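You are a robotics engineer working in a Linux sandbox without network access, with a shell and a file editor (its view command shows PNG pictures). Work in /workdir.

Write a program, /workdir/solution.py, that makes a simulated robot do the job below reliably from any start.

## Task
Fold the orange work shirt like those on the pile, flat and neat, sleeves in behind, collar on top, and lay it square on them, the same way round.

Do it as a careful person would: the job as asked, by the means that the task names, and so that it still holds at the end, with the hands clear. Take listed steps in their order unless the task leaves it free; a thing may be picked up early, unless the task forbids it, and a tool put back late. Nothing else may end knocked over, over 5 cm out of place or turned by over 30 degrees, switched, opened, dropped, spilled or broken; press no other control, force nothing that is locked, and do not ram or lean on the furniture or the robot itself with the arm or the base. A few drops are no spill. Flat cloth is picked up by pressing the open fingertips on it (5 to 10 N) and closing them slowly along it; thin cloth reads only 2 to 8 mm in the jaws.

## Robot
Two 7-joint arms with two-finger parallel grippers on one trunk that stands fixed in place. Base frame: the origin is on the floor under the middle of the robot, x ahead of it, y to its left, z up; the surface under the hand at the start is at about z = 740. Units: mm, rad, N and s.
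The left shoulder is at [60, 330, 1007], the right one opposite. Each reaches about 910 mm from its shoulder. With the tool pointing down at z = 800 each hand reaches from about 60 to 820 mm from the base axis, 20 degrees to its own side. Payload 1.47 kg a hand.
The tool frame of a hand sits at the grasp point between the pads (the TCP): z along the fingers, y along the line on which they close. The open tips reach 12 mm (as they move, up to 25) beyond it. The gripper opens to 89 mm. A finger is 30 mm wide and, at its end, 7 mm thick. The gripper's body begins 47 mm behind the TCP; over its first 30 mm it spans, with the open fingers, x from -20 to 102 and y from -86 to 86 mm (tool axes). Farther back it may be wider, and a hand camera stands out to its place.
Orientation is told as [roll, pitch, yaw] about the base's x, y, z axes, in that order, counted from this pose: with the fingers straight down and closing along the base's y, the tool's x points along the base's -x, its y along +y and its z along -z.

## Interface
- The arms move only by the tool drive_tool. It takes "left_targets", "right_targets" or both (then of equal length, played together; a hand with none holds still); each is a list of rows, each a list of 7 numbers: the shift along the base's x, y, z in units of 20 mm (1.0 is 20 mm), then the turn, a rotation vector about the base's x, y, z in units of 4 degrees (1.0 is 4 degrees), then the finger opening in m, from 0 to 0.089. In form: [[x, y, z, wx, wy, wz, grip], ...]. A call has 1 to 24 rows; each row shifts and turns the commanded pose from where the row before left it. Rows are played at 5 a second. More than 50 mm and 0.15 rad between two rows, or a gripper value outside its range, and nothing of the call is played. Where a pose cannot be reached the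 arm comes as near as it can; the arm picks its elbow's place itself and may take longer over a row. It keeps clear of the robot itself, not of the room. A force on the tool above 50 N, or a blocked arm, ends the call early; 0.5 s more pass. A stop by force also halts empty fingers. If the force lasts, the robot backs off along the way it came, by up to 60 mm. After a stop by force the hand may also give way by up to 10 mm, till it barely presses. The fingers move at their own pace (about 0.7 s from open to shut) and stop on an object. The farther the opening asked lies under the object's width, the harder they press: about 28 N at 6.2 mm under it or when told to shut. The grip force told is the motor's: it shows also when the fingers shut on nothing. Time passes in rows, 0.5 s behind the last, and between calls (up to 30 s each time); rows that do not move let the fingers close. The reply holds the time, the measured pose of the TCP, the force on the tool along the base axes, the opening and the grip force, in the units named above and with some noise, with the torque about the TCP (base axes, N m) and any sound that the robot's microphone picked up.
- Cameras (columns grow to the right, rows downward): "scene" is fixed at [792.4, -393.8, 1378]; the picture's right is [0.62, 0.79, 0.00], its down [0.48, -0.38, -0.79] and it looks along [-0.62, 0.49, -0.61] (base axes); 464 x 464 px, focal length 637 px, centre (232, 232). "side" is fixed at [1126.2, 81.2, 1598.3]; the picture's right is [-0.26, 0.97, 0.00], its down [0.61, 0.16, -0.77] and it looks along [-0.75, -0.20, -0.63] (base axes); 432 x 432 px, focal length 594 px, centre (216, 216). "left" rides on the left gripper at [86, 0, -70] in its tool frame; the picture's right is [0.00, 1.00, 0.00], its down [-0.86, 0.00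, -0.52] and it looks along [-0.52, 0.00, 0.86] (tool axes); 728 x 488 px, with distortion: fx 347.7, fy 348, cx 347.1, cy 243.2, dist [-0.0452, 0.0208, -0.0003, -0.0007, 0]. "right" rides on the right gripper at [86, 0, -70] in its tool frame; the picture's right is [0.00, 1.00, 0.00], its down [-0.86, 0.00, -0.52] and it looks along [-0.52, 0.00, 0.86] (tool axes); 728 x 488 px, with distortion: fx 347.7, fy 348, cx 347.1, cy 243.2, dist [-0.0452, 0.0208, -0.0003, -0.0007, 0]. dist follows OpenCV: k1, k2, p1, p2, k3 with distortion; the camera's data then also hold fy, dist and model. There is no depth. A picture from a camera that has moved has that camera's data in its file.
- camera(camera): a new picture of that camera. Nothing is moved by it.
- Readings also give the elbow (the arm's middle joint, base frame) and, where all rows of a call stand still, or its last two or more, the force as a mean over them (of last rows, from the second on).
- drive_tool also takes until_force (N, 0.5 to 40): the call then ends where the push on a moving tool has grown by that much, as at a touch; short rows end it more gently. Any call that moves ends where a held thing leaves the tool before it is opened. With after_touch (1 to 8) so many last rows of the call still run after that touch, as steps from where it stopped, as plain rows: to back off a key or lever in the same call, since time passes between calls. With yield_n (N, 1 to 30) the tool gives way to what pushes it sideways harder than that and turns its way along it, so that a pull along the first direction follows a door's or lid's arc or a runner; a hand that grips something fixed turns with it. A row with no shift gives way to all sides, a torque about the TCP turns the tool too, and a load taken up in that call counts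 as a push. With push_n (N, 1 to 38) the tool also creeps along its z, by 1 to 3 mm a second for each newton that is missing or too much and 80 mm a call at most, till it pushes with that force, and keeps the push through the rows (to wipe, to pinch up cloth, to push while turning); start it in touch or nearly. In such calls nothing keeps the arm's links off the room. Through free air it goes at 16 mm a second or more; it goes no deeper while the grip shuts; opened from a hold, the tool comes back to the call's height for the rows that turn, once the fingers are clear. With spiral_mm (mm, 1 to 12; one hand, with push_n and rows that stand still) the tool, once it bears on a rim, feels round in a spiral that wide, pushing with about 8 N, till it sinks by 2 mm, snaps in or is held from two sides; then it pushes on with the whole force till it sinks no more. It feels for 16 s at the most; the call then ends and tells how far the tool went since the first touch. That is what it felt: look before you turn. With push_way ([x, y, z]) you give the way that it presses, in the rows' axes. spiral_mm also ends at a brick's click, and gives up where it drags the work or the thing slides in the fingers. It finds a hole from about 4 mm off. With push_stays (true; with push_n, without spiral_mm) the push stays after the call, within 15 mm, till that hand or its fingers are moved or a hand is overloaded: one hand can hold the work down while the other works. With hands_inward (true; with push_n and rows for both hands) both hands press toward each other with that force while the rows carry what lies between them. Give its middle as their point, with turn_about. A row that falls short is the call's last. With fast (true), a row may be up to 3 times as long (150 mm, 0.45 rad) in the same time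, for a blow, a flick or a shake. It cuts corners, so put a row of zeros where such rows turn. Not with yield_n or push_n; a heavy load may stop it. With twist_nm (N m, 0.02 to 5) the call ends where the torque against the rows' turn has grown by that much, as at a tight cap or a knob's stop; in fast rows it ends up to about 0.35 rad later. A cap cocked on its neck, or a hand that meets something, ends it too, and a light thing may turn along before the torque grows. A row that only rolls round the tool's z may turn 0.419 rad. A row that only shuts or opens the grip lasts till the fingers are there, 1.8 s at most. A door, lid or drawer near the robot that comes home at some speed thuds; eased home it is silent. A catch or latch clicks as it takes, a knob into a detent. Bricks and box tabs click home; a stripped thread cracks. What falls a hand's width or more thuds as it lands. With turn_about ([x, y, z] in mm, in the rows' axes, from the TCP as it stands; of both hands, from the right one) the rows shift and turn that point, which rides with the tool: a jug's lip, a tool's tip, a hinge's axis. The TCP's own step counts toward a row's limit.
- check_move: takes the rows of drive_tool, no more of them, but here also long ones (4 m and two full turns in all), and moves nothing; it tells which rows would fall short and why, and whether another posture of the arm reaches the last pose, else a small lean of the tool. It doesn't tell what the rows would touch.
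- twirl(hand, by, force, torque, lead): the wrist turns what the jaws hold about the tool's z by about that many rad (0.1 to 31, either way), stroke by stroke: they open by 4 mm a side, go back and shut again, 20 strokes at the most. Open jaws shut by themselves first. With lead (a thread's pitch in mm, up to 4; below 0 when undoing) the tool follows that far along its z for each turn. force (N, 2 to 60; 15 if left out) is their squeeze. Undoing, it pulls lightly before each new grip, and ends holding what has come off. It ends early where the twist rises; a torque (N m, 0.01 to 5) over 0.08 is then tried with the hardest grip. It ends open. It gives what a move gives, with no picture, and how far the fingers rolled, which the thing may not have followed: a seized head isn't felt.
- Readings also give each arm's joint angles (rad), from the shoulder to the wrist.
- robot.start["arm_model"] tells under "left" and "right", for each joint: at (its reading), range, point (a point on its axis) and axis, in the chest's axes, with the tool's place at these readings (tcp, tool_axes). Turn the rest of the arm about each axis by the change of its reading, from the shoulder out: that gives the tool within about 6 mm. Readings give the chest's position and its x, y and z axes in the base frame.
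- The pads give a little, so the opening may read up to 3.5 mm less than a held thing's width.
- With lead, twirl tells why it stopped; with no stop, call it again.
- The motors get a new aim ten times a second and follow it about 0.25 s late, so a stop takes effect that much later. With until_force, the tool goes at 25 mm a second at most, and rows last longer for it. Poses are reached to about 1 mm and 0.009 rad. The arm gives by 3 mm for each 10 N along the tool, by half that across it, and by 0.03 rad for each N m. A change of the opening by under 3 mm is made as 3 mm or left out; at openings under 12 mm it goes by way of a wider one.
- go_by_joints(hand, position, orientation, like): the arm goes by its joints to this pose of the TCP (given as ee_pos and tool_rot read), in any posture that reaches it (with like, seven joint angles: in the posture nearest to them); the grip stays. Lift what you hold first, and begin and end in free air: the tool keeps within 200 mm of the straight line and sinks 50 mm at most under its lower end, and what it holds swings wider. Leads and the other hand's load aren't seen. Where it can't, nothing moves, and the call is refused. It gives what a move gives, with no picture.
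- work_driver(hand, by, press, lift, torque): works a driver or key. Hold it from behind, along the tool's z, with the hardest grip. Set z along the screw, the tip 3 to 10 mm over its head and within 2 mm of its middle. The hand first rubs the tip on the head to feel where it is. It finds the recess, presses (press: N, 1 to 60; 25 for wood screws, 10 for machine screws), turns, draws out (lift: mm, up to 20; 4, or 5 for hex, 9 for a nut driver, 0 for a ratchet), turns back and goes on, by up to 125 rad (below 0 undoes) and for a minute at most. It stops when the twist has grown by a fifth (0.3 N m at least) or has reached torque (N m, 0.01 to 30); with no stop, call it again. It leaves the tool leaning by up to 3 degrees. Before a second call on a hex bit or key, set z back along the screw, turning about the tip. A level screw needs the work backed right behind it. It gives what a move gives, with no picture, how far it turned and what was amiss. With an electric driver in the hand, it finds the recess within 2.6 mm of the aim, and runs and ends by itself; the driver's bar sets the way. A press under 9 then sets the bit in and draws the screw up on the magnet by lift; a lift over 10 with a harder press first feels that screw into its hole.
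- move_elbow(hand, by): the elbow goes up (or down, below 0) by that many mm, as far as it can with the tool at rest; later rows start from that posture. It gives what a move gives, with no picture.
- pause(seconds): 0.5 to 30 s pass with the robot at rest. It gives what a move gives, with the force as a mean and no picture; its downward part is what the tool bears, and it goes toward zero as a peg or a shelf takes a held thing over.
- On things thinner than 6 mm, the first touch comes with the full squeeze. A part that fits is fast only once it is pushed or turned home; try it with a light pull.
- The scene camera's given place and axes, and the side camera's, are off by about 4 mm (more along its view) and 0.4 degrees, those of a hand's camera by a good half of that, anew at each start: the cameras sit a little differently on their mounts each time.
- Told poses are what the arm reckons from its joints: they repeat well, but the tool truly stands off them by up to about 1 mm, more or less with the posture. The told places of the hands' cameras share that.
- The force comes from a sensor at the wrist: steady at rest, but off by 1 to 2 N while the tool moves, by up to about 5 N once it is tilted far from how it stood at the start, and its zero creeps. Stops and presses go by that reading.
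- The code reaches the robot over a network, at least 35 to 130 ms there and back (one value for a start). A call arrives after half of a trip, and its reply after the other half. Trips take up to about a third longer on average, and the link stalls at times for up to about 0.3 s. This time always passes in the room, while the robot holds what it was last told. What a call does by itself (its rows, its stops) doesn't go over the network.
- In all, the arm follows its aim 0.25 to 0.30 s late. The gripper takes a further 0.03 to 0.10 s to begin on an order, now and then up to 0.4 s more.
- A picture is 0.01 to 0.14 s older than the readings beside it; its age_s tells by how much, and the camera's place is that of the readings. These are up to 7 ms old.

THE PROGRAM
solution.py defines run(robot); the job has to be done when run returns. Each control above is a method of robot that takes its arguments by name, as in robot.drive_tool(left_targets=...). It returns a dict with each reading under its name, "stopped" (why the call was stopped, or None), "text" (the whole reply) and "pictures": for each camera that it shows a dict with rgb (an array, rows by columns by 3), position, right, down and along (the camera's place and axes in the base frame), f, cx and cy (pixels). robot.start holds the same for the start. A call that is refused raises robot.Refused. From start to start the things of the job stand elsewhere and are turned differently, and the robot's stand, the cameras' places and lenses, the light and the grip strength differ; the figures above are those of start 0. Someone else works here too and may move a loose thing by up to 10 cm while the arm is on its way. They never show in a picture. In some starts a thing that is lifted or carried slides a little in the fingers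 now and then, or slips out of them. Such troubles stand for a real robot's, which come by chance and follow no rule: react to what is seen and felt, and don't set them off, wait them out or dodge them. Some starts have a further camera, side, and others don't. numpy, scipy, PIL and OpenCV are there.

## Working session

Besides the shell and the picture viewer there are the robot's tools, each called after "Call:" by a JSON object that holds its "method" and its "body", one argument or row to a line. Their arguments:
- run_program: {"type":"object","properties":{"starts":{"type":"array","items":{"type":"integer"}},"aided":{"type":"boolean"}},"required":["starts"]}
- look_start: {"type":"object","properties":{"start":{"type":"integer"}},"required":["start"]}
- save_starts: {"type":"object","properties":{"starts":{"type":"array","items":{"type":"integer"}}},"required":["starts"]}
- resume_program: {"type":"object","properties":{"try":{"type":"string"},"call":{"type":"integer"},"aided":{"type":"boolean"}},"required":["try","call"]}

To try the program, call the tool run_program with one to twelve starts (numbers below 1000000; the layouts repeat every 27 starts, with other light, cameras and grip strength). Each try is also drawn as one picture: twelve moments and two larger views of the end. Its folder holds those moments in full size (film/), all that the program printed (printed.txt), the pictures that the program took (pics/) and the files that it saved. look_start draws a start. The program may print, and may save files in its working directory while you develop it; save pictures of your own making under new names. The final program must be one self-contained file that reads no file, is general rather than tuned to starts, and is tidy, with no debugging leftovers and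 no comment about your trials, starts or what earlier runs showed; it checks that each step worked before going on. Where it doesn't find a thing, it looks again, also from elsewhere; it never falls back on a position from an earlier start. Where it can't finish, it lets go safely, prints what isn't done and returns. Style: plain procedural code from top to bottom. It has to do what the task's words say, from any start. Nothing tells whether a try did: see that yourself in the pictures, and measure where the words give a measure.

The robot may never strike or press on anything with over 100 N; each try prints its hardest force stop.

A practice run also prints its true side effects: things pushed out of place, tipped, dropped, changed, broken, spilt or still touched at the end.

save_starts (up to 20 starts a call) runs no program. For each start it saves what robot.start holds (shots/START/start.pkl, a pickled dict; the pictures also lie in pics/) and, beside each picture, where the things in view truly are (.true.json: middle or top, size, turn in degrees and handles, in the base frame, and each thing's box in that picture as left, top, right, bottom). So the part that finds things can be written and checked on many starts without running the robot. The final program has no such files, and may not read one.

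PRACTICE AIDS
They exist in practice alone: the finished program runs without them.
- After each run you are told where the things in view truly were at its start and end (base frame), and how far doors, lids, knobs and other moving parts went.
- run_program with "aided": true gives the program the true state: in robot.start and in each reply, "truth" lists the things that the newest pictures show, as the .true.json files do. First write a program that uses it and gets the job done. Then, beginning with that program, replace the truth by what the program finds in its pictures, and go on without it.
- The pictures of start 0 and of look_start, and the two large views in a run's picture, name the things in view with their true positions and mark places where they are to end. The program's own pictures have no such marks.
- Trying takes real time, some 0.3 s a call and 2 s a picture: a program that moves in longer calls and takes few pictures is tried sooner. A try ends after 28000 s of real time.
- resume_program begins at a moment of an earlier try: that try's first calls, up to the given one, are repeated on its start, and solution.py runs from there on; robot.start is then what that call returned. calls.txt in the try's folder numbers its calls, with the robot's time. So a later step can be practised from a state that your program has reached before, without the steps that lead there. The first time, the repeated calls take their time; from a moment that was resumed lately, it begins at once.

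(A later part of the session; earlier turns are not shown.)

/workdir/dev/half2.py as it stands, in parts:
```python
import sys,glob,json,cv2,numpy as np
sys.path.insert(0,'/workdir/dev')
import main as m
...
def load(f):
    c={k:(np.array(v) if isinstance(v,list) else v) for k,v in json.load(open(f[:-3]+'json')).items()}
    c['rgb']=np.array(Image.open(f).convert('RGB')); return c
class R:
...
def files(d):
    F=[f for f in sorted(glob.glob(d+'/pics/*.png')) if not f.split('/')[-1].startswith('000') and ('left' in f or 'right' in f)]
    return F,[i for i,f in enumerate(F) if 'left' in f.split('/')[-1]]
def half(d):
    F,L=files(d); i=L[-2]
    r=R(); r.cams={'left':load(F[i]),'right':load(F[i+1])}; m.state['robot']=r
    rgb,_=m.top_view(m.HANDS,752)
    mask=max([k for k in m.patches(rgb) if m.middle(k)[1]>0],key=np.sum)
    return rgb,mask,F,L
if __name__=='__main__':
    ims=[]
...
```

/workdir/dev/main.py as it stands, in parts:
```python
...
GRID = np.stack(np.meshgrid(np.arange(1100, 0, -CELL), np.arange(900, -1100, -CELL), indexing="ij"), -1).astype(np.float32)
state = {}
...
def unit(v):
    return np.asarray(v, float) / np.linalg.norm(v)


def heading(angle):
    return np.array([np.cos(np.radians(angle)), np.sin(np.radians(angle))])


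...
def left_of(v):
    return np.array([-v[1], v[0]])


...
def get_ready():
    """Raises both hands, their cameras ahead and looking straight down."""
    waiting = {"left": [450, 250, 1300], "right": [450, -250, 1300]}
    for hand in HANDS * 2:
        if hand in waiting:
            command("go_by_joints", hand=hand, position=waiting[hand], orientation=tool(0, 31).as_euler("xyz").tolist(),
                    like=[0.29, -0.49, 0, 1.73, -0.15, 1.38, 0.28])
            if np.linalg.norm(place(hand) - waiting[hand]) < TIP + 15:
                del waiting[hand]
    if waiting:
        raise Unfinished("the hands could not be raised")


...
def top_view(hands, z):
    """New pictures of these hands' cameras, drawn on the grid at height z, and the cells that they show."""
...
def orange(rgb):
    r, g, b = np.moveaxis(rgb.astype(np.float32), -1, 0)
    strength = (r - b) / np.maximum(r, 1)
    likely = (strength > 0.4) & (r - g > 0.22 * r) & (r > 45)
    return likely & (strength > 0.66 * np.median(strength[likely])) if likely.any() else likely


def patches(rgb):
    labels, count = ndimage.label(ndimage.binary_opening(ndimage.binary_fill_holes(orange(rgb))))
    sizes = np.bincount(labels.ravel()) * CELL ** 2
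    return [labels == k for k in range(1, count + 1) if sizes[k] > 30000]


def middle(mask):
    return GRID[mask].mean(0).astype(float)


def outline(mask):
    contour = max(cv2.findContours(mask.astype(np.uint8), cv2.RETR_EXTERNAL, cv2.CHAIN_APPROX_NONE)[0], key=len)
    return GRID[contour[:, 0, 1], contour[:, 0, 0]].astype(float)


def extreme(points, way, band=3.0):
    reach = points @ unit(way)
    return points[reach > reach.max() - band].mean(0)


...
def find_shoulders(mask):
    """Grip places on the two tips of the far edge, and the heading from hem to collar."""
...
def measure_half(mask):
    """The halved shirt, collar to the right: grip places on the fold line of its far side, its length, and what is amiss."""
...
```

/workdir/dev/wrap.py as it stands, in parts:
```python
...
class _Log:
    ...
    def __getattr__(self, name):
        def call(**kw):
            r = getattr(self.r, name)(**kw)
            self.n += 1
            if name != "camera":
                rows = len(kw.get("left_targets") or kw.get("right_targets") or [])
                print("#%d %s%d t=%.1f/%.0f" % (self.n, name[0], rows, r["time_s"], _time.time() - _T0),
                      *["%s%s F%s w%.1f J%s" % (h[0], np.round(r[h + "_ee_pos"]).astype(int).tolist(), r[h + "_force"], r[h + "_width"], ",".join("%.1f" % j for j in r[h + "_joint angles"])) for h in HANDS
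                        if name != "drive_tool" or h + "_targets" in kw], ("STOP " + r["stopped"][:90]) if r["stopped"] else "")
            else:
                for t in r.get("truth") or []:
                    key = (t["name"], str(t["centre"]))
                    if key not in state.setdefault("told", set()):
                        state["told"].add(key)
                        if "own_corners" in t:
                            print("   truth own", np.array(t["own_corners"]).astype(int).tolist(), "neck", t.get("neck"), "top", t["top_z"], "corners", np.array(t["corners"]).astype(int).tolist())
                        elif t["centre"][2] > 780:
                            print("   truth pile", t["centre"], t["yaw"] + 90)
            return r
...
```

View /tmp/h.png

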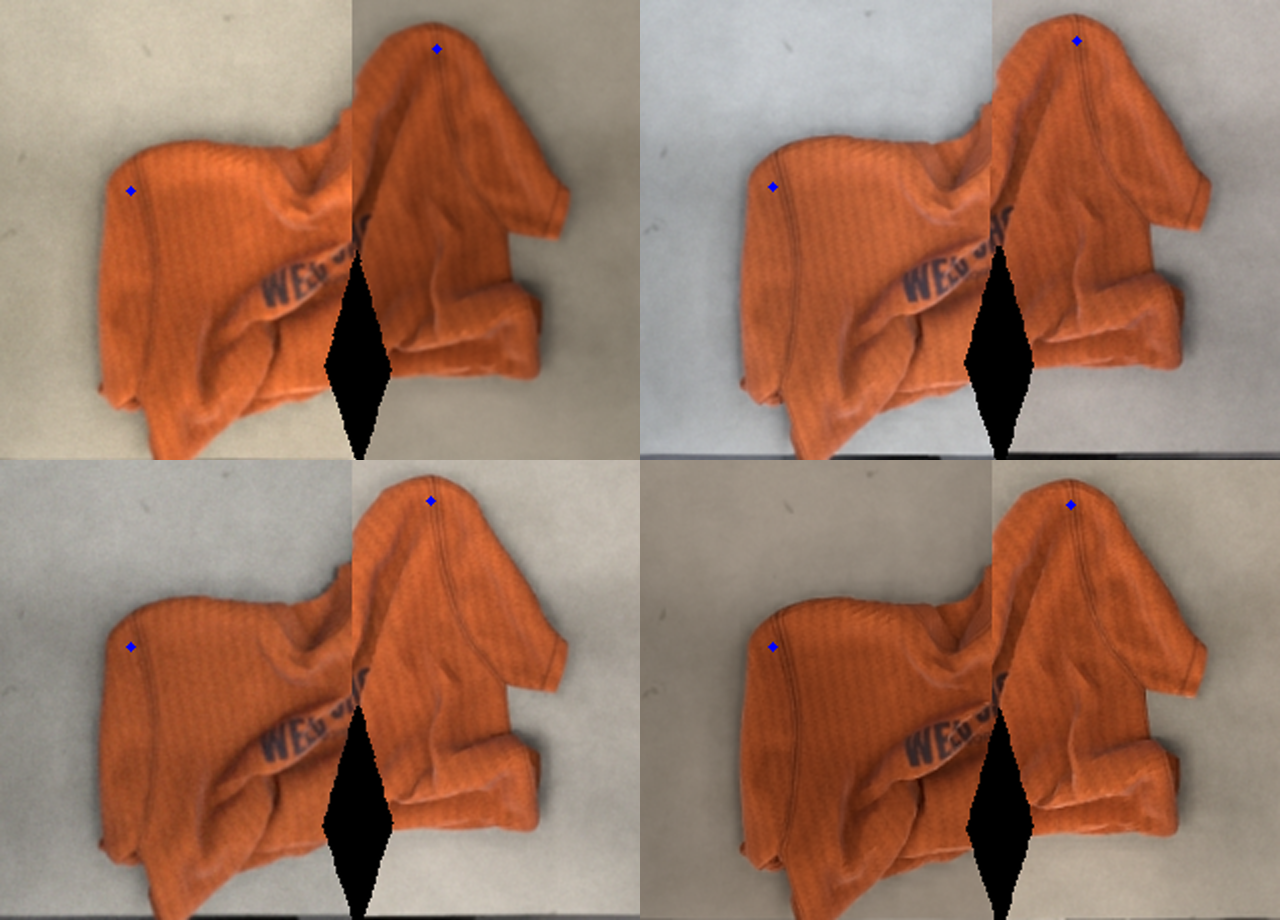

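```bash
cd /workdir && ls shots | tr '\n' ' '; cat > dev/corr.py <<'E'
import sys; sys.path.insert(0,'/workdir/dev')
from half2 import *
import pickle,os
from multiprocessing import Pool
def truth(lay):
    for s in os.listdir('shots'):
        if int(s)%27==lay:
            for f in glob.glob('shots/%s/pics/*.true.json'%s)+glob.glob('shots/%s/*.true.json'%s):
                for t in json.load(open(f))['things']:
                    if 'own_corners' in t: return np.array(t['own_corners'])[:,:2],np.array(t['neck'])[:2]
def one(d):
    try:
        lay=int(d.split('start')[1])%27; oc,neck=truth(lay)
        F,L=files(d)
        def views(i,z):
            r=R(); r.cams={'left':load(F[i]),'right':load(F[i+1])}; m.state['robot']=r
            return m.top_view(m.HANDS,z)
        rgb,_=views(L[1],745)
        mask=sorted(m.patches(rgb),key=lambda k:-m.middle(k)[1])[0]
        sp,yaw=m.find_shoulders(mask)
        a=m.unit(oc[0]-oc[1]); org=(oc.sum(0)+neck)/5
        ax=np.array([-m.left_of(a),a])
        ax=m.Rot.from_euler('z',-11.5,degrees=True).as_matrix()[:2,:2]@ax if 0 else ax
        out=m.heading(yaw)
        # close-up
        rgb2,seen=views(L[2],745); cl=m.orange(rgb2)&seen
        res={}
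        for h,side in zip(m.HANDS,(1,-1)):
            way=m.unit(out+side*0.75*m.left_of(out))
            near=(np.linalg.norm(m.GRID-sp[h],axis=-1)<70)&m.ndimage.binary_opening(cl)
            e=m.extreme(m.GRID[near].astype(float),way)-24*way
            res[h]=((sp[h]-org)@ax.T,(e-org)@ax.T)
        r=R(); r.cams={'right':load(F[L[0]+2])}; m.state['robot']=r
        rgb3,_=m.top_view(['right'],791); pm=min(m.patches(rgb3),key=lambda k:np.linalg.norm(m.middle(k)-r.cams['right']['position'][:2]))
        e=m.outline(pm); t=(cv2.minAreaRect(e.astype(np.float32))[2]+45)%90-45; pl=np.ptp(e@m.heading(t))
        _,hm,_,_=half(d); g,length,fault=m.measure_half(hm)
        return d[5:],lay,np.r_[res['left'][0],res['right'][0],res['left'][1],res['right'][1],pl,length]
    except Exception as e:
        return d[5:],-1,repr(e)
if __name__=='__main__':
    with Pool(4) as p: Rr=p.map(one,sys.argv[1:])
    pickle.dump(Rr,open('/tmp/corr.pkl','wb'))
    print([r for r in Rr if r[1]<0])
    G=[r for r in Rr if r[1]>=0]; X=np.array([r[2] for r in G])
    np.set_printoptions(precision=1,suppress=True,linewidth=200)
    print('cols: far L(u,v) far R(u,v) close L(u,v) close R(u,v) pile L'); print('mean',X.mean(0)); print('std',X.std(0))
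    print('corr with L',np.array([np.corrcoef(X[:,k],X[:,-1])[0,1] for k in range(9)]).round(2).tolist())
    A=np.c_[X[:,[0,1,2,3,8]]-X[:,[0,1,2,3,8]].mean(0),np.ones(len(X))]; c=np.linalg.lstsq(A,X[:,-1],rcond=None)[0]; print('fit',c.round(2).tolist(),'resid',(X[:,-1]-A@c).std())
    for k in np.argsort(X[:,-1])[[0,1,2,-4,-3,-2,-1]]: print(G[k][0],G[k][1],X[k]-np.r_[X.mean(0)[:8],0,0])
E
python3 dev/corr.py runs/046_* runs/047_* runs/05[0-3]_*
```

```text
0 1 10 11 12 13 14 15 16 17 18 19 2 20 21 22 23 24 25 26 27 28 29 3 300 301 302 303 304 305 306 307 308 309 310 311 312 313 314 315 316 317 318 319 4 5 6 7 70320 70321 70322 70323 70324 70325 70326 70327 70328 70329 8 9 970330 970331 970332 970333 970334 970335 970336 970337 970338 970339 []
cols: far L(u,v) far R(u,v) close L(u,v) close R(u,v) pile L
mean [ 105.6  166.2  198.5 -154.4  105.4  165.6  199.1 -156.5  354.4  361.4]
std [ 2.6  2.2  2.5  2.6  1.9  1.9  2.   1.7  2.  13.9]
corr with L [-0.17, 0.19, -0.07, 0.19, -0.1, 0.12, 0.02, 0.16, -0.09]
fit [-0.78, 1.08, -0.37, 1.08, -0.96, 361.38] resid 13.062074331239499
053_start891233 17 [  4.   -4.4   0.9   0.5   3.9  -1.9   0.1  -0.8 353.  344.5]
046_start1081 1 [  2.1  -5.4   0.    0.8   0.2  -3.2  -1.3   0.1 353.9 350.1]
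051_start2012 14 [ -0.8  -6.1  -0.7  -0.5   0.   -2.   -2.2   0.1 355.3 350.1]
050_start168 6 [ -1.6   2.6  -5.4  -1.5   0.2  -0.3  -4.2  -3.9 357.2 369.3]
051_start2008 10 [  1.2   1.8  -5.3  -1.1   2.8   3.1  -0.4  -2.  352.  370.9]
053_start789121 19 [ -4.4   3.1  -4.7   0.3  -3.1   0.2  -3.2  -0.5 356.7 379.7]
046_start120 12 [ -1.4   0.6   0.9   5.3   0.4   0.    1.5   3.6 352.  468.4]
```

```bash
cd /workdir && cmp solution.py dev/main_051.py && echo same && wc -l solution.py && python3 -m py_compile solution.py && echo compiles && grep -n "open(\|np.load\|pickle\|truth\|imwrite\|\.save(" solution.py; ls runs | tail -15
```

```text
same
644 solution.py
compiles
052_start5419
052_start5423
052_start5425
053_start123457
053_start234571
053_start345689
053_start456791
053_start567899
053_start678917
053_start789121
053_start810005
053_start810007
053_start810009
053_start891233
053_start912349
```

```bash
cd /workdir && cat solution.py
```

```text
"""Folds the orange work shirt and lays it on the pile of folded ones.

1. The shirt is lifted by its shoulders and laid down in an S, so that its lower half lies behind the upper one.
2. The pile is slid to where both hands reach over it.
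3. The shirt is lifted by one side's fold line and laid on the pile in an S, so that both sleeves go behind.
4. The pile is slid back to its place.

Lengths are in mm, angles in degrees, both in the base frame.
"""
import cv2
import numpy as np
from scipy import ndimage, signal
from scipy.spatial.transform import Rotation as Rot

HANDS = ("left", "right")
SHOULDER = {"left": np.array([60.0, 330.0, 1007.0]), "right": np.array([60.0, -330.0, 1007.0])}
TIP = 25.0              # shut fingertips beyond the TCP
OPEN = 0.089
TABLE = 740.0
PILE_TOP = 791.0
PILE_HALF_WIDTH = 143.0
SHIRT_LENGTH = 660.0    # collar half and hem half together, as seen from above
COLLAR_WIDTH = 148.0
TWO_LAYERS, FOUR_LAYERS = 1.5, 5.3      # the least that they read in the jaws

CELL = 2.0              # the view from above is a grid of such cells
GRID = np.stack(np.meshgrid(np.arange(1100, 0, -CELL), np.arange(900, -1100, -CELL), indexing="ij"), -1).astype(np.float32)

state = {}


class Unfinished(Exception):
    pass


# ---------------------------------------------------------------- geometry

def unit(v):
    return np.asarray(v, float) / np.linalg.norm(v)


def heading(angle):
    return np.array([np.cos(np.radians(angle)), np.sin(np.radians(angle))])


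def angle_of(v):
    return np.degrees(np.arctan2(v[1], v[0]))


def left_of(v):
    return np.array([-v[1], v[0]])


def at(xy, z):
    return np.array([xy[0], xy[1], z], float)


def tool(yaw, lean=0.0, toward=0.0):
    """The hand camera on the side of the heading yaw, the fingers leaning to the heading toward."""
    return Rot.from_rotvec(np.radians(lean) * at(heading(toward - 90), 0)) * Rot.from_euler("z", 180 + yaw, degrees=True)


def fingers(turn):
    return turn.apply([0, 0, -1])


def reaches(hand, tip, way):
    """Whether the wrist gets there, from its offsets behind the TCP and the length of the arm."""
    wrist = tip - (TIP + 249) * way - SHOULDER[hand]
    return np.hypot(np.linalg.norm(wrist - (wrist @ way) * way) - 76, wrist @ way) < 629


def in_reach(hand, tip, turn):
    """The pose, leaning as much farther from the shoulder as the reach asks."""
    axis = unit(np.cross(fingers(turn), tip - SHOULDER[hand]))
    for more in np.radians(np.arange(91)):
        leaning = Rot.from_rotvec(more * axis) * turn
        if reaches(hand, tip, fingers(leaning)):
            break
    return tip, leaning


def holding(hand, tip, yaw, lean=0.0, toward=0.0):
    return in_reach(hand, tip, tool(yaw, lean, toward))


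def leans(hand, tip, yaw):
    """The leans that reach the place with both fingertips at one height."""
    return [lean for lean in range(-20, 56) if reaches(hand, tip, fingers(tool(yaw, lean, yaw)))]


def level(hand, tip, yaw, lean=0.0):
    possible = leans(hand, tip, yaw)
    if not possible:
        raise Unfinished("a place is out of the %s hand's reach" % hand)
    return tool(yaw, min(possible, key=lambda other: abs(other - lean)), yaw)


# ---------------------------------------------------------------- moving

def command(name, **arguments):
    """A call that is refused or broken off leaves the robot somewhere on its way, so the robot is read anew."""
    try:
        state["reply"] = getattr(state["robot"], name)(**arguments)
    except state["robot"].Refused:
        state["reply"] = state["robot"].pause(seconds=0.5)


def pose(hand):
    """The place of the fingertips and the turn of the tool."""
    turn = Rot.from_euler("xyz", state["reply"][hand + "_tool_rot"])
    return np.array(state["reply"][hand + "_ee_pos"]) + TIP * fingers(turn), turn


def place(hand):
    return pose(hand)[0]


def shifted(hand, by):
    tip, turn = pose(hand)
    return in_reach(hand, tip + by, turn)


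def width(hand):
    return state["reply"][hand + "_width"]


def lacking(least):
    """The hands that have less cloth between their fingers than they should."""
    return [hand for hand in HANDS if width(hand) < least[hand]]


def carrying():
    return all(state["grip"][hand] == 0 and width(hand) > TWO_LAYERS and place(hand)[2] > PILE_TOP + 100 for hand in HANDS)


def rows_along(hand, path):
    tip, turn = pose(hand)
    tcp, rows = tip - TIP * fingers(turn), []
    for next_tip, next_turn, grip in path:
        shift, spin = next_tip - TIP * fingers(next_turn) - tcp, (next_turn * turn.inv()).as_rotvec()
        shift *= min(1, 49 / max(np.linalg.norm(shift), 1))
        spin *= min(1, 0.147 / max(np.linalg.norm(spin), 0.01))
        rows.append([float(v) for v in (*shift / 20, *np.degrees(spin) / 4, grip)])
        tcp, turn = tcp + shift, Rot.from_rotvec(spin) * turn
    return rows


def play(paths, **options):
    """Plays a list of (fingertips, turn, grip) for each hand, and tells whether the hands got through it.

    Where an arm falls behind, or carried cloth tugs, the rest is played in short pieces.
    """
    count, first, setbacks = len(next(iter(paths.values()))), 0, 0
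    while first < count and setbacks < 4:
        last = min(first + (4 if setbacks else 12), count)
        targets = {hand + "_targets": rows_along(hand, path[first:last]) for hand, path in paths.items()}
        command("drive_tool", **targets, **options)
        state["grip"].update({hand: path[last - 1][2] for hand, path in paths.items()})
        if state["reply"]["stopped"] and not carrying():
            return False
        off = [max(np.linalg.norm(place(hand) - path[k][0]) for hand, path in paths.items()) for k in range(first, last)]
        if off[-1] > 12 and not options:
            setbacks, last = setbacks + 1, first + int(np.argmin(off)) + 1
        first = last
    return first == count and off[-1] < 40


def travel(*legs, rest=0, **options):
    """A leg gives (fingertips, turn, grip) for some hands, None to keep one, and may give a row's "step"."""
    hands = [hand for hand in HANDS if any(hand in leg for leg in legs)]
    now = {hand: (*pose(hand), state["grip"][hand]) for hand in hands}
    paths = {hand: [] for hand in hands}
    for leg in legs:
        goal = {hand: [old if new is None else new for old, new in zip(now[hand], (*leg.get(hand, ()), None, None, None))]
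                for hand in hands}
        spins = {hand: (goal[hand][1] * now[hand][1].inv()).as_rotvec() for hand in hands}
        count = int(np.ceil(max(max(np.linalg.norm(goal[hand][0] - now[hand][0]) / leg.get("step", 44),
                                    np.linalg.norm(spins[hand]) / 0.13, 1) for hand in hands)))
        for hand in hands:
            (tip, turn, _), (end, _, grip) = now[hand], goal[hand]
            paths[hand] += [(tip + (end - tip) * k / count, Rot.from_rotvec(spins[hand] * k / count) * turn, grip)
                            for k in range(1, count + 1)]
        now = goal
    return play({hand: path + path[-1:] * rest for hand, path in paths.items()}, **options)


def move(*legs, rest=0):
    if not travel(*legs, rest=rest):
        raise Unfinished("a move failed: " + (state["reply"]["stopped"] or "an arm fell short"))


def get_ready():
    """Raises both hands, their cameras ahead and looking straight down."""
    waiting = {"left": [450, 250, 1300], "right": [450, -250, 1300]}
    for hand in HANDS * 2:
        if hand in waiting:
            command("go_by_joints", hand=hand, position=waiting[hand], orientation=tool(0, 31).as_euler("xyz").tolist(),
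                    like=[0.29, -0.49, 0, 1.73, -0.15, 1.38, 0.28])
            if np.linalg.norm(place(hand) - waiting[hand]) < TIP + 15:
                del waiting[hand]
    if waiting:
        raise Unfinished("the hands could not be raised")


# ---------------------------------------------------------------- handling cloth

def press(hands, grips, force):
    play({hand: [(*pose(hand), grip) for grip in grips] for hand in hands}, push_n=force, push_way=[0, 0, -1])


def pinch(hands, opening, force):
    """Presses the open fingertips on the cloth below them and closes them slowly."""
    travel({hand: (at(place(hand), TABLE + 18), None, opening) for hand in hands} | {"step": 25})
    press(hands, [opening] * 4 + list(np.arange(opening - 0.007, 0.011, -0.007)), force)
    press(hands, [0.0] * 2, force)


def unpinch(hands, opening):
    """Opens the fingers along the cloth, which smooths it again, and lifts them off."""
    press(hands, [*np.arange(0.014, opening, 0.007), opening, opening], 3)
    move({hand: (at(place(hand), TABLE + 25),) for hand in hands})


def span():
    return np.linalg.norm(place("left") - place("right"))


def tension():
    return (np.array(state["reply"]["right_force"]) - state["reply"]["left_force"]) @ unit(place("left") - place("right")) / 2


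def stretch(force, most):
    """Draws the hands apart till the cloth between them pulls with about that force."""
    limit = span() + most
    while span() < limit - 4 and tension() < force - 0.6:
        more = min(np.clip((force - tension()) / 0.15, 6, 26), limit - span()) / 2 * unit(place("left") - place("right"))
        if not travel({"left": shifted("left", more), "right": shifted("right", -more)}, rest=1):
            break


def let_go():
    travel({hand: (None, None, 0.032) for hand in HANDS}, {hand: shifted(hand, [0, 0, 110]) for hand in HANDS})


# ---------------------------------------------------------------- seeing

def project(camera, points):
    d = points - np.asarray(camera["position"])
    depth = d @ np.asarray(camera["along"])
    a, b = (d @ np.asarray(camera[axis]) / np.maximum(depth, 1.0) for axis in ("right", "down"))
    r2 = a * a + b * b
    k1, k2, p1, p2, k3 = camera.get("dist", np.zeros(5))
    gain = 1 + r2 * (k1 + r2 * (k2 + r2 * k3))
    u = camera["f"] * (a * gain + 2 * p1 * a * b + p2 * (r2 + 2 * a * a)) + camera["cx"]
    v = camera.get("fy", camera["f"]) * (b * gain + p1 * (r2 + 2 * b * b) + 2 * p2 * a * b) + camera["cy"]
    hidden = (depth < 1) | (r2 > 2.2)
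    return np.where(hidden, -9, u).astype(np.float32), np.where(hidden, -9, v).astype(np.float32)


def clear_of_fingers(camera):
    clear = np.ones(camera["rgb"].shape[:2], np.uint8)
    for finger in ([(178, 296), (216, 296), (236, 366), (200, 488), (10, 488), (60, 428), (104, 412)],
                   [(524, 296), (488, 296), (468, 366), (506, 488), (700, 488), (646, 428), (600, 412)]):
        cv2.fillPoly(clear, [np.array(finger)], 0)
    return clear


def top_view(hands, z):
    """New pictures of these hands' cameras, drawn on the grid at height z, and the cells that they show."""
    rgb = np.zeros((*GRID.shape[:2], 3), np.uint8)
    best = np.full(GRID.shape[:2], np.inf, np.float32)
    for hand in hands:
        camera = state["robot"].camera(camera=hand)["pictures"][hand]
        u, v = project(camera, np.dstack([GRID, np.full(GRID.shape[:2], z, np.float32)]))
        slant = np.linalg.norm(GRID - camera["position"][:2], axis=-1) / (camera["position"][2] - z)
        take = (cv2.remap(clear_of_fingers(camera), u, v, cv2.INTER_NEAREST) > 0) & (slant < best)
        rgb[take] = cv2.remap(camera["rgb"], u, v, cv2.INTER_LINEAR, borderMode=cv2.BORDER_REPLICATE)[take]
        best[take] = slant[take]
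    return rgb, np.isfinite(best)


def orange(rgb):
    r, g, b = np.moveaxis(rgb.astype(np.float32), -1, 0)
    strength = (r - b) / np.maximum(r, 1)
    likely = (strength > 0.4) & (r - g > 0.22 * r) & (r > 45)
    return likely & (strength > 0.66 * np.median(strength[likely])) if likely.any() else likely


def patches(rgb):
    labels, count = ndimage.label(ndimage.binary_opening(ndimage.binary_fill_holes(orange(rgb))))
    sizes = np.bincount(labels.ravel()) * CELL ** 2
    return [labels == k for k in range(1, count + 1) if sizes[k] > 30000]


def middle(mask):
    return GRID[mask].mean(0).astype(float)


def outline(mask):
    contour = max(cv2.findContours(mask.astype(np.uint8), cv2.RETR_EXTERNAL, cv2.CHAIN_APPROX_NONE)[0], key=len)
    return GRID[contour[:, 0, 1], contour[:, 0, 0]].astype(float)


def extreme(points, way, band=3.0):
    reach = points @ unit(way)
    return points[reach > reach.max() - band].mean(0)


def look_from(spots, z):
    """Holds each hand's camera straight over its spot, 480 mm above the table."""
    move({hand: holding(hand, at(np.asarray(xy) - [40, 0], TABLE + 460), 0, 31) + (OPEN,) for hand, xy in spots.items()})
    return top_view(spots, z)


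def mismatch(mask, spots, z, radius, slack):
    """The area around the hands' spots in which new pictures differ from the mask by more than the slack."""
    rgb, seen = top_view(spots, z)
    cloth = orange(rgb)
    inside, outside = (ndimage.distance_transform_edt(side) * CELL for side in (mask, ~mask))
    near = np.any([np.linalg.norm(GRID - xy, axis=-1) < radius for xy in spots.values()], axis=0)
    wrong = seen & near & np.where(cloth, outside > slack, (inside > 10) & (inside < 45))
    return ndimage.binary_opening(wrong).sum() * CELL ** 2


def find_both():
    """The masks of the loose shirt and of the pile, which lies to its right."""
    for spots in ({"left": (520, 200), "right": (520, -260)}, {"left": (600, 80), "right": (600, -420)},
                  {"left": (430, 330), "right": (480, -520)}):
        found = sorted(patches(look_from(spots, TABLE + 5)[0]), key=lambda mask: -middle(mask)[1])
        if len(found) >= 2:
            return found[0], found[-1]
    raise Unfinished("the shirt and the pile were not both found")


def find_pile():
    """The middle, turn, length and mask of the pile, seen from straight above."""
    for shift in ((0, 0), (-60, -90), (-60, 90)):
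        spot = state["pile"] + shift
        found = patches(look_from({"right": spot}, state["top"])[0])
        if not found:
            continue
        mask = min(found, key=lambda other: np.linalg.norm(middle(other) - state["pile"]))
        edge = outline(mask)
        turn = (cv2.minAreaRect(edge.astype(np.float32))[2] + 45) % 90 - 45
        axes = np.array([heading(turn), heading(turn + 90)])
        low, high = (edge @ axes.T).min(0), (edge @ axes.T).max(0)
        state["pile"] = (low + high) / 2 @ axes
        if np.linalg.norm(state["pile"] - spot) < 130:
            return state["pile"] - state["overhang"], turn, (high - low)[0], mask
    raise Unfinished("the pile was not found")


def find_shoulders(mask):
    """Grip places on the two tips of the far edge, and the heading from hem to collar."""
    edge = outline(mask)
    hull = cv2.convexHull(edge.astype(np.float32))[:, 0].astype(float)
    sides = []
    for a, b in zip(hull, np.roll(hull, -1, 0)):
        out = left_of(unit(b - a))
        out *= np.sign(out @ (a - edge.mean(0)))
        sides.append((np.linalg.norm(b - a) * (out[0] > 0.5), out))
    out = max(sides, key=lambda side: side[0])[1]
    ways = {hand: unit(out + side * 0.75 * left_of(out)) for hand, side in zip(HANDS, (1, -1))}
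    return {hand: extreme(edge, way) - 24 * way for hand, way in ways.items()}, angle_of(out)


def measure_half(mask):
    """The halved shirt, collar to the right: grip places on the fold line of its far side, its length, and what is amiss."""
    edge = outline(mask)
    corner = extreme(edge, heading(60))
    crease = edge[(edge[:, 0] < corner[0] - 30) & (edge[:, 0] > corner[0] - 380) & (edge[:, 1] > corner[1] - 70)]
    if len(crease) < 140:
        return None, 0, "it has no straight fold"
    inward = -unit([1, np.polyfit(crease[:, 0], crease[:, 1], 1)[0]])
    up = left_of(inward)
    corner = corner + (crease.mean(0) - corner) @ up * up
    local = (edge - corner) @ np.array([up, inward]).T
    sides = [local[np.abs(local[:, 1] - centre) < 62] for centre in (168, 168 + COLLAR_WIDTH)]
    far, near = (extreme(side, [1, tilt], 2) for side, tilt in zip(sides, (-0.1, 0.1)))
    if abs(near[1] - far[1] - COLLAR_WIDTH) > 25 or abs(near[0] - far[0]) > 30:
        return None, 0, "its collar does not lie flat"
    line = far[1] - 68
    shoulder = local[np.abs(local[:, 1] - line) < 3, 0].max()
    depth = min(SHIRT_LENGTH - far[0], shoulder) - 31
    # With both grips about equally far along the crease it hangs plumb, and so lands square on the pile.
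    return {"left": corner + 25 * up + (line - 12) * inward, "right": corner + depth * up + line * inward}, far[0], None


def find_half():
    """The halved shirt's mask, the grip places on it and its length."""
    fault = "it was not found"
    for spots in ({"left": (595, 295), "right": (595, 0)}, {"left": (520, 400), "right": (520, -40)}):
        found = [mask for mask in patches(look_from(spots, TABLE + 12)[0]) if middle(mask)[1] > 0]
        if found:
            mask = max(found, key=np.sum)
            grips, length, fault = measure_half(mask)
            if not fault:
                return mask, grips, length
    raise Unfinished("the shirt is not well halved: " + fault)


def pile_shift(pile):
    """How far the pile has been moved, from the part of it that shows beside the hanging shirt."""
    rgb, seen = top_view(["right"], PILE_TOP)
    votes = np.where(orange(rgb), 1.0, -1.0) * (seen & (GRID[..., 1] < -60))
    cells = int(120 / CELL)
    fits = signal.correlate(np.pad(votes, cells), pile.astype(float), mode="valid", method="fft")
    shifts = CELL * (cells - np.stack(np.indices(fits.shape), -1))
    best = shifts.reshape(-1, 2)[np.argmax(fits * CELL ** 2 - 25 * np.linalg.norm(shifts, axis=-1))]
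    return best * (np.linalg.norm(best) > 20)


def measure_folded(mask, pile_outline, turn):
    """How far the outline lies beyond the pile's at the near, right, far and left edge, and the collar off its middle."""
    axes = np.array([heading(turn), heading(turn + 90)])
    new, old = outline(mask) @ axes.T, pile_outline @ axes.T
    beyond = np.concatenate([old.min(0) - new.min(0), new.max(0) - old.max(0)])
    centre = (new[:, 1].min() + new[:, 1].max()) / 2
    points = [extreme(new[np.abs(new[:, 1] - centre - side * 70) < 45], [1, 0], 2) for side in (1, -1)]
    return beyond, (points[0][1] + points[1][1]) / 2 - centre, points[0][1] - points[1][1]


# ---------------------------------------------------------------- the steps

def abreast(centre, z, facing, gap, left=0.0, right=0.0, step=44):
    """A leg with the hands side by side; left and right tell how far their fingers lean ahead.

    The cloth hangs over the tips of fingers that lean back, so such a hand goes lower.
    A right hand that leans ahead also turns outward, which keeps its wrist clear of the left arm.
    """
    side, outward = gap / 2 * heading(facing + 90), facing - 0.2 * max(right, 0)
    return {"left": holding("left", at(centre + side, z), facing, left, facing),
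            "right": holding("right", at(centre - side, z + 0.42 * min(right, 0)), outward, right, outward), "step": step}


def take_hold(mask, spots, yaw, opening, least):
    """Pinches the cloth at the two spots and lifts it a little; False, with empty hands, if that fails."""
    move({hand: (at(xy, TABLE + 100), level(hand, at(xy, TABLE), yaw), OPEN) for hand, xy in spots.items()})
    if mismatch(mask, spots, TABLE + 10, 110, 20) > 1500:
        return False
    empty, between = HANDS, (spots["left"] + spots["right"]) / 2
    for force in (7, 9, 10):
        pinch(empty, opening, force)
        empty = lacking(least)
        if not empty:
            pinched = {hand: (place(hand) + [0, 0, 4],) for hand in HANDS}
            move({hand: (place(hand) + [-20, 0, 80],) for hand in HANDS}, rest=1)
            empty = lacking(least)
            if not empty:
                return True
            move(pinched | {"step": 25})
        unpinch(empty, opening)
        move({hand: (place(hand) + at(12 * unit(between - spots[hand]), 0),) for hand in empty})
    let_go()
    return False


def take_by_shoulders():
    for _ in range(4):
        shirt, _ = find_both()
        spots, yaw = find_shoulders(shirt)
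        if take_hold(shirt, spots, yaw, 0.045, dict.fromkeys(HANDS, TWO_LAYERS)):
            return yaw, outline(shirt)[:, 0].min()
    raise Unfinished("the shirt could not be taken by its shoulders")


def check_hanging():
    if lacking(dict.fromkeys(HANDS, TWO_LAYERS)):
        raise Unfinished("the shirt slipped out of a hand")


def lay_in_half(yaw, nearest, length):
    """Lays the hanging shirt down to the left, hem first, and comes back over it with the upper half.

    The table may end right at the nearest place where the shirt lay, so a shirt from far out is laid farther out.
    """
    centre, gap = (place("left") + place("right"))[:2] / 2, span() + 40
    farther = np.clip((nearest - 300) / 95, 0, 1)
    crease, facing = np.array([533 + 54 * farther, 326]), -90 - 6 * farther

    def laying(left_of_crease, z, gap, left, right, step):
        return abreast(crease - left_of_crease * heading(facing), z, facing, gap, left, right, step)

    move(abreast(centre - [50, 0], 975, yaw - 15, gap - 20), abreast(np.array([500, 0]), 1315, -55, gap),
         laying(-415, 1372, gap, 0, 0, 44), rest=1)
    command("move_elbow", hand="left", by=-25)      # swung outward, the left arm leaves room for the right wrist
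    stretch(tension() + 1.8, 35)
    check_hanging()
    gap, turning = span() - 5, TABLE + length - 94
    move(laying(-340, 1272, gap, 0, -20, 40), laying(-140, 1230, gap, 0, -45, 40), laying(-5, turning + 30, gap, 0, -55, 40),
         laying(0, turning, gap, 0, -55, 15), laying(-72, turning - 60, gap, 10, -25, 30),
         laying(180 - length, 860, gap, 55, 55, 30), rest=1)
    # Taut shoulders and leaning fingers hold the collar up, which else would catch on the hem and roll under.
    stretch(tension() + 4.2, 60)
    taut = span()
    move(laying(128 - length, 810, taut, 55, 55, 25), laying(105 - length, 775, taut, 55, 55, 25),
         laying(103 - length, 764, gap, 40, 40, 25))
    let_go()


def plan_push(centre, turn, goal, goal_turn):
    """The way of the fingers, and how far ahead of the middle of the pile's side they push."""
    way, mean = goal - centre, (turn + goal_turn) / 2
    way += 0.3 * (way @ heading(mean)) * heading(mean)      # the pile lags behind fingers that go aslant
    way[0] = np.clip(way[0], -0.45 * abs(way[1]), 0.45 * abs(way[1]))
    side = np.sign(way[1])
    slant = way @ heading(mean) / abs(way @ heading(mean + 90))
    steering = side * 180 ** 2 * np.radians(goal_turn - turn) / np.linalg.norm(way)
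    outside = centre - side * (PILE_HALF_WIDTH + 60) * heading(turn + 90)
    for offset in np.arange(np.clip(steering - PILE_HALF_WIDTH * slant, -115, 115), -120, -5):
        if min(leans("right", at(outside + offset * heading(turn), TABLE), turn - side * 90), default=90) <= 15:
            return way, offset
    raise Unfinished("the pile's side is out of reach")


def slide_pile(centre, turn, goal, goal_turn, mask=None):
    """Pushes the pile sideways with the right hand's open fingertips, unless it no longer lies where it was seen."""
    way, offset = plan_push(centre, turn, goal, goal_turn)
    side = np.sign(way[1])

    def pushing(share, gap, rise=0.0, step=30):
        angle = turn + share * (goal_turn - turn)
        out = -side * heading(angle + 90)
        touch = at(centre + share * way + offset * heading(angle) + (PILE_HALF_WIDTH + gap) * out, TABLE + 4 + rise)
        hand = level("right", touch + at(20 * out, 0), angle_of(out), -8)
        upright = -fingers(hand)[2]
        end = touch + 15 * at(upright * out, np.sqrt(max(0, 1 - upright ** 2)))
        return {"right": (end + (TIP - 13) * fingers(hand), hand, OPEN), "step": step}

    move(pushing(0, 35, 170, 44))
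    if mask is not None and mismatch(mask, {"right": centre}, PILE_TOP, 235, 35) > 2500:
        return
    move(pushing(0, 35, 100, 40))
    if not travel(pushing(0, 35), until_force=8):
        move(pushing(0, 35, 170, 44))
        return
    state.setdefault("home", (centre, turn))
    for share in np.linspace(0, 1, int(np.linalg.norm(way) / 90) + 2)[1:]:
        move(pushing(share, 0))
        state["pile"] = centre + share * way
        if np.linalg.norm(state["reply"]["right_force"]) > 6:
            move(pushing(share, 8, 2))
    move(pushing(1, 25, 5), pushing(1, 25, 170, 44))


def fetch_pile():
    """Slides the pile next to the shirt, and tells how it lies there."""
    for _ in range(6):
        centre, turn, _, mask = find_pile()
        if centre[1] > -255:
            return centre, turn, mask
        slide_pile(centre, turn, np.array([np.clip(centre[0], 510, 560), -225]), np.clip(turn, -12, -3), mask)
    raise Unfinished("the pile could not be slid within reach of both hands")


def return_pile():
    if "home" not in state:
        return
    home, home_turn = state["home"]
    for _ in range(5):
        centre, turn, _, _ = find_pile()
        if abs(centre[1] - home[1]) < 25:
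            break
        slide_pile(centre, turn, home, home_turn)
    if np.linalg.norm(centre - home) > 45 or abs(turn - home_turn) > 25:
        raise Unfinished("the pile is not back in its place")


def take_by_side():
    for least in FOUR_LAYERS - np.array([0, 0.6, 0.6]):
        half, spots, length = find_half()
        yaw = angle_of(spots["right"] - spots["left"])
        nearer = [spots["right"] - [by, 0] for by in range(0, 20, 2)]
        spots["right"] = next((xy for xy in nearer if leans("right", at(xy, TABLE), yaw)), spots["right"])
        if take_hold(half, spots, yaw, 0.068, {"left": TWO_LAYERS, "right": least}):
            return yaw, length
    raise Unfinished("the halved shirt could not be taken by its side")


def lay_on_pile(yaw, length, centre, turn, pile):
    """Lays the hanging shirt on the pile to the right, sleeve first, and comes back over it; tells where that was."""
    between, gap = (place("left") + place("right"))[:2] / 2, span() + 3
    ahead, across = heading(turn - 1.5), heading(turn + 88.5)

    def lifted(xy, z, angle):
        return {hand: holding(hand, at(xy + side * gap / 2 * heading(angle), z), angle) for hand, side in zip(HANDS, (-1, 1))}

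    def over_pile(left, z, forward, lean, step):
        near = centre + (28 - length / 2 - 0.2 * turn + forward) * ahead + (left - 4) * across
        return {"left": holding("left", at(near, z), turn, lean, turn - 90),
                "right": holding("right", at(near + gap * ahead, z), turn), "step": step}

    move(lifted(between - [110, 12], 1105, yaw + 20), lifted(np.array([520, 110]), 1270, turn - 30),
         over_pile(270, 1292, 15, 10, 44), rest=1)
    command("move_elbow", hand="left", by=-40)      # from over the shoulder it would have to swing round too quickly
    stretch(2.2, 10)
    check_hanging()
    gap, shift = span() - 2, pile_shift(pile)
    centre = centre + shift
    move(*(over_pile(*leg) for leg in (
        (167, 1237, 20, 25, 44), (27, 1148, 19, 40, 44), (-63, 1078, 16, 52, 40), (-153, 1042, 13, 60, 33),
        (-212, 1055, 10, 66, 22), (-153, 1072, 7, 60, 30), (-78, 1018, 4, 50, 32), (77, 840, 1, 25, 35), (120, 815, 1, 15, 22))))
    let_go()
    move({"left": holding("left", np.array([450.0, 300.0, 1200.0]), 0, 31)})
    return shift


def fold_onto_pile():
    state["pile"] = middle(find_both()[1]) + [0, 25]
    length = find_pile()[2]
    lay_in_half(*take_by_shoulders(), length)
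    find_half()
    centre, turn, pile = fetch_pile()
    shift = lay_on_pile(*take_by_side(), centre, turn, pile)
    state["pile"], state["top"] = centre + shift, PILE_TOP + 18
    seen, _, _, folded = find_pile()
    state["overhang"] = np.clip(seen - centre - shift, -15, 15)
    beyond, collar_off, collar_width = measure_folded(folded, outline(pile) + shift, turn)
    if beyond.max() > 25 or abs(collar_off) > 25 or abs(collar_width - COLLAR_WIDTH) > 30:
        raise Unfinished("the shirt lies on the pile, but not neatly")


def release():
    """Lays down what the hands still hold, and raises them."""
    def to_height(z):
        return {hand: holding(hand, at(place(hand), z(place(hand)[2])), angle_of(pose(hand)[1].apply([-1, 0, 0])))
                for hand in HANDS} | {"step": 30}

    if 0 in state["grip"].values():
        travel(to_height(lambda now: min(now, PILE_TOP + 50)))
        let_go()
    travel(to_height(lambda now: max(now, TABLE + 250)))


def run(robot):
    state.update(robot=robot, reply=robot.start, grip=dict.fromkeys(HANDS, OPEN), top=PILE_TOP, overhang=0)
    for job, step in (("folding the shirt neatly onto the pile", fold_onto_pile), ("putting the pile back", return_pile)):
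        try:
            get_ready()
            step()
        except (Unfinished, robot.Refused) as reason:
            print("Not done: %s (%s)" % (job, reason))
            release()
```

```bash
cd /workdir && cat dev/fin2.py && python3 dev/fin2.py runs/053_* && ls runs/053_start567899 && cat runs/053_start567899/printed.txt
```

```text
"""From a run's own pictures: the last view of the folded shirt, and how it lay against the pile's outline."""
import sys,glob,json,cv2,numpy as np
sys.path.insert(0,'/workdir/dev')
import main as m
from PIL import Image
class R:
    def camera(self,camera): return {"pictures":{camera:self.cam}}
def load(f):
    c={k:(np.array(v) if isinstance(v,list) else v) for k,v in json.load(open(f[:-3]+'json')).items()}
    c['rgb']=np.array(Image.open(f).convert('RGB')); return c
def view(f,z):
    r=R(); r.cam=load(f); m.state['robot']=r
    rgb,_=m.top_view(['right'],z)
    mask=min(m.patches(rgb),key=lambda k:np.linalg.norm(m.middle(k)-r.cam['position'][:2]))
    e=m.outline(mask); t=(cv2.minAreaRect(e.astype(np.float32))[2]+45)%90-45
    ax=np.array([m.heading(t),m.heading(t+90)]); lo,hi=(e@ax.T).min(0),(e@ax.T).max(0)
    return r.cam,mask,(lo+hi)/2@ax,t,hi-lo
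def draw(cam,z,c,t,sz,name):
    S=1.1
    a,b=np.meshgrid(np.arange(215,-215,-1/S),np.arange(175,-175,-1/S),indexing='ij')
    P3=np.dstack([c[0]+a*np.cos(np.radians(t))-b*np.sin(np.radians(t)),c[1]+a*np.sin(np.radians(t))+b*np.cos(np.radians(t)),np.full(a.shape,z)])
    u,v=m.project(cam,P3); o=cv2.remap(cam['rgb'][...,::-1].copy(),u,v,cv2.INTER_CUBIC)
    P=lambda a,b:(int((175-b)*S),int((215-a)*S))
    if sz is not None:
        for sa in (-1,1):
            for q in np.arange(-sz[1]/2,sz[1]/2,10): cv2.circle(o,P(sa*sz[0]/2,q),1,(255,0,0),-1)
            for q in np.arange(-sz[0]/2,sz[0]/2,10): cv2.circle(o,P(q,sa*sz[1]/2),1,(255,0,0),-1)
        cv2.line(o,P(215,0),P(150,0),(255,0,0),1)
    cv2.putText(o,name,(5,15),0,.5,(255,0,0),1)
    return o
A,B=[],[]
for d in sys.argv[1:]:
    F=[f for f in sorted(glob.glob(d+'/pics/*.png')) if not f.split('/')[-1].startswith('000') and ('left' in f or 'right' in f)]
    L=[i for i,f in enumerate(F) if 'left' in f.split('/')[-1]]
    try:
        j=len(L)-1
        while L[j]-L[j-1]==2: j-=1
        _,pm,c,t,sz=view(F[L[j]-1],791); cam,fm,_,_,fs=view(F[L[-1]+3],809)
        beyond,off,cw=m.measure_folded(fm,m.outline(pm),t)
        cam2,_,c2,t2,es=view(F[-1],809)
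        print("%-16s pile %s shirt %s end %s beyond[near,right,far,left] %s collar off %.0f"%(d.split('/')[-1],sz.round(),fs.round(),es.round(),beyond.round(),off),open(d+'/printed.txt').read().strip()[-150:] if 'Not done' in open(d+'/printed.txt').read() else '')
        A.append(draw(cam,809,c,t,sz,d.split('/')[-1])); B.append(draw(cam2,809,c2,t2,None,d.split('/')[-1]+' end'))
    except Exception as e: print(d,'??',repr(e),open(d+'/printed.txt').read()[-200:])
for ims,out in ((A,'/tmp/s.png'),(B,'/tmp/e.png')):
    while len(ims)%4: ims.append(np.zeros_like(ims[0]))
    cv2.imwrite(out,np.vstack([np.hstack(ims[k:k+4]) for k in range(0,len(ims),4)]))
053_start123457  pile [351. 280.] shirt [367. 286.] end [366. 286.] beyond[near,right,far,left] [-3.  7. 18.  2.] collar off 1 
053_start234571  pile [350. 280.] shirt [361. 287.] end [360. 288.] beyond[near,right,far,left] [-6.  6. 16.  2.] collar off 1 
053_start345689  pile [353. 281.] shirt [368. 282.] end [369. 282.] beyond[near,right,far,left] [-0. -1. 16.  5.] collar off -1 
053_start456791  pile [360. 286.] shirt [373. 293.] end [373. 295.] beyond[near,right,far,left] [-2.  7. 16. -1.] collar off 2 
053_start567899  pile [358. 285.] shirt [384. 285.] end [386. 285.] beyond[near,right,far,left] [17. -2.  9.  3.] collar off 2 
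053_start678917  pile [356. 280.] shirt [372. 286.] end [372. 287.] beyond[near,right,far,left] [ 4.  8. 12. -2.] collar off -1 
053_start789121  pile [356. 284.] shirt [386. 290.] end [390. 289.] beyond[near,right,far,left] [20.  1. 12.  8.] collar off 2 
053_start810005  pile [356. 282.] shirt [363. 287.] end [363. 289.] beyond[near,right,far,left] [-4.  3. 12.  1.] collar off -4 
053_start810007  pile [351. 280.] shirt [360. 290.] end [360. 289.] beyond[near,right,far,left] [-5.  3. 14.  7.] collar off -4 
053_start810009  pile [354. 282.] shirt [374. 285.] end [375. 284.] beyond[near,right,far,left] [ 5.  1. 16.  7.] collar off -9 
053_start891233  pile [354. 278.] shirt [361. 282.] end [361. 282.] beyond[near,right,far,left] [-4.  2.  8.  8.] collar off -5 
053_start912349  pile [356. 283.] shirt [363. 288.] end [363. 288.] beyond[near,right,far,left] [-2.  2. 11.  7.] collar off -10 
calls.txt
film
film.png
pics
printed.txt
solution.py
```

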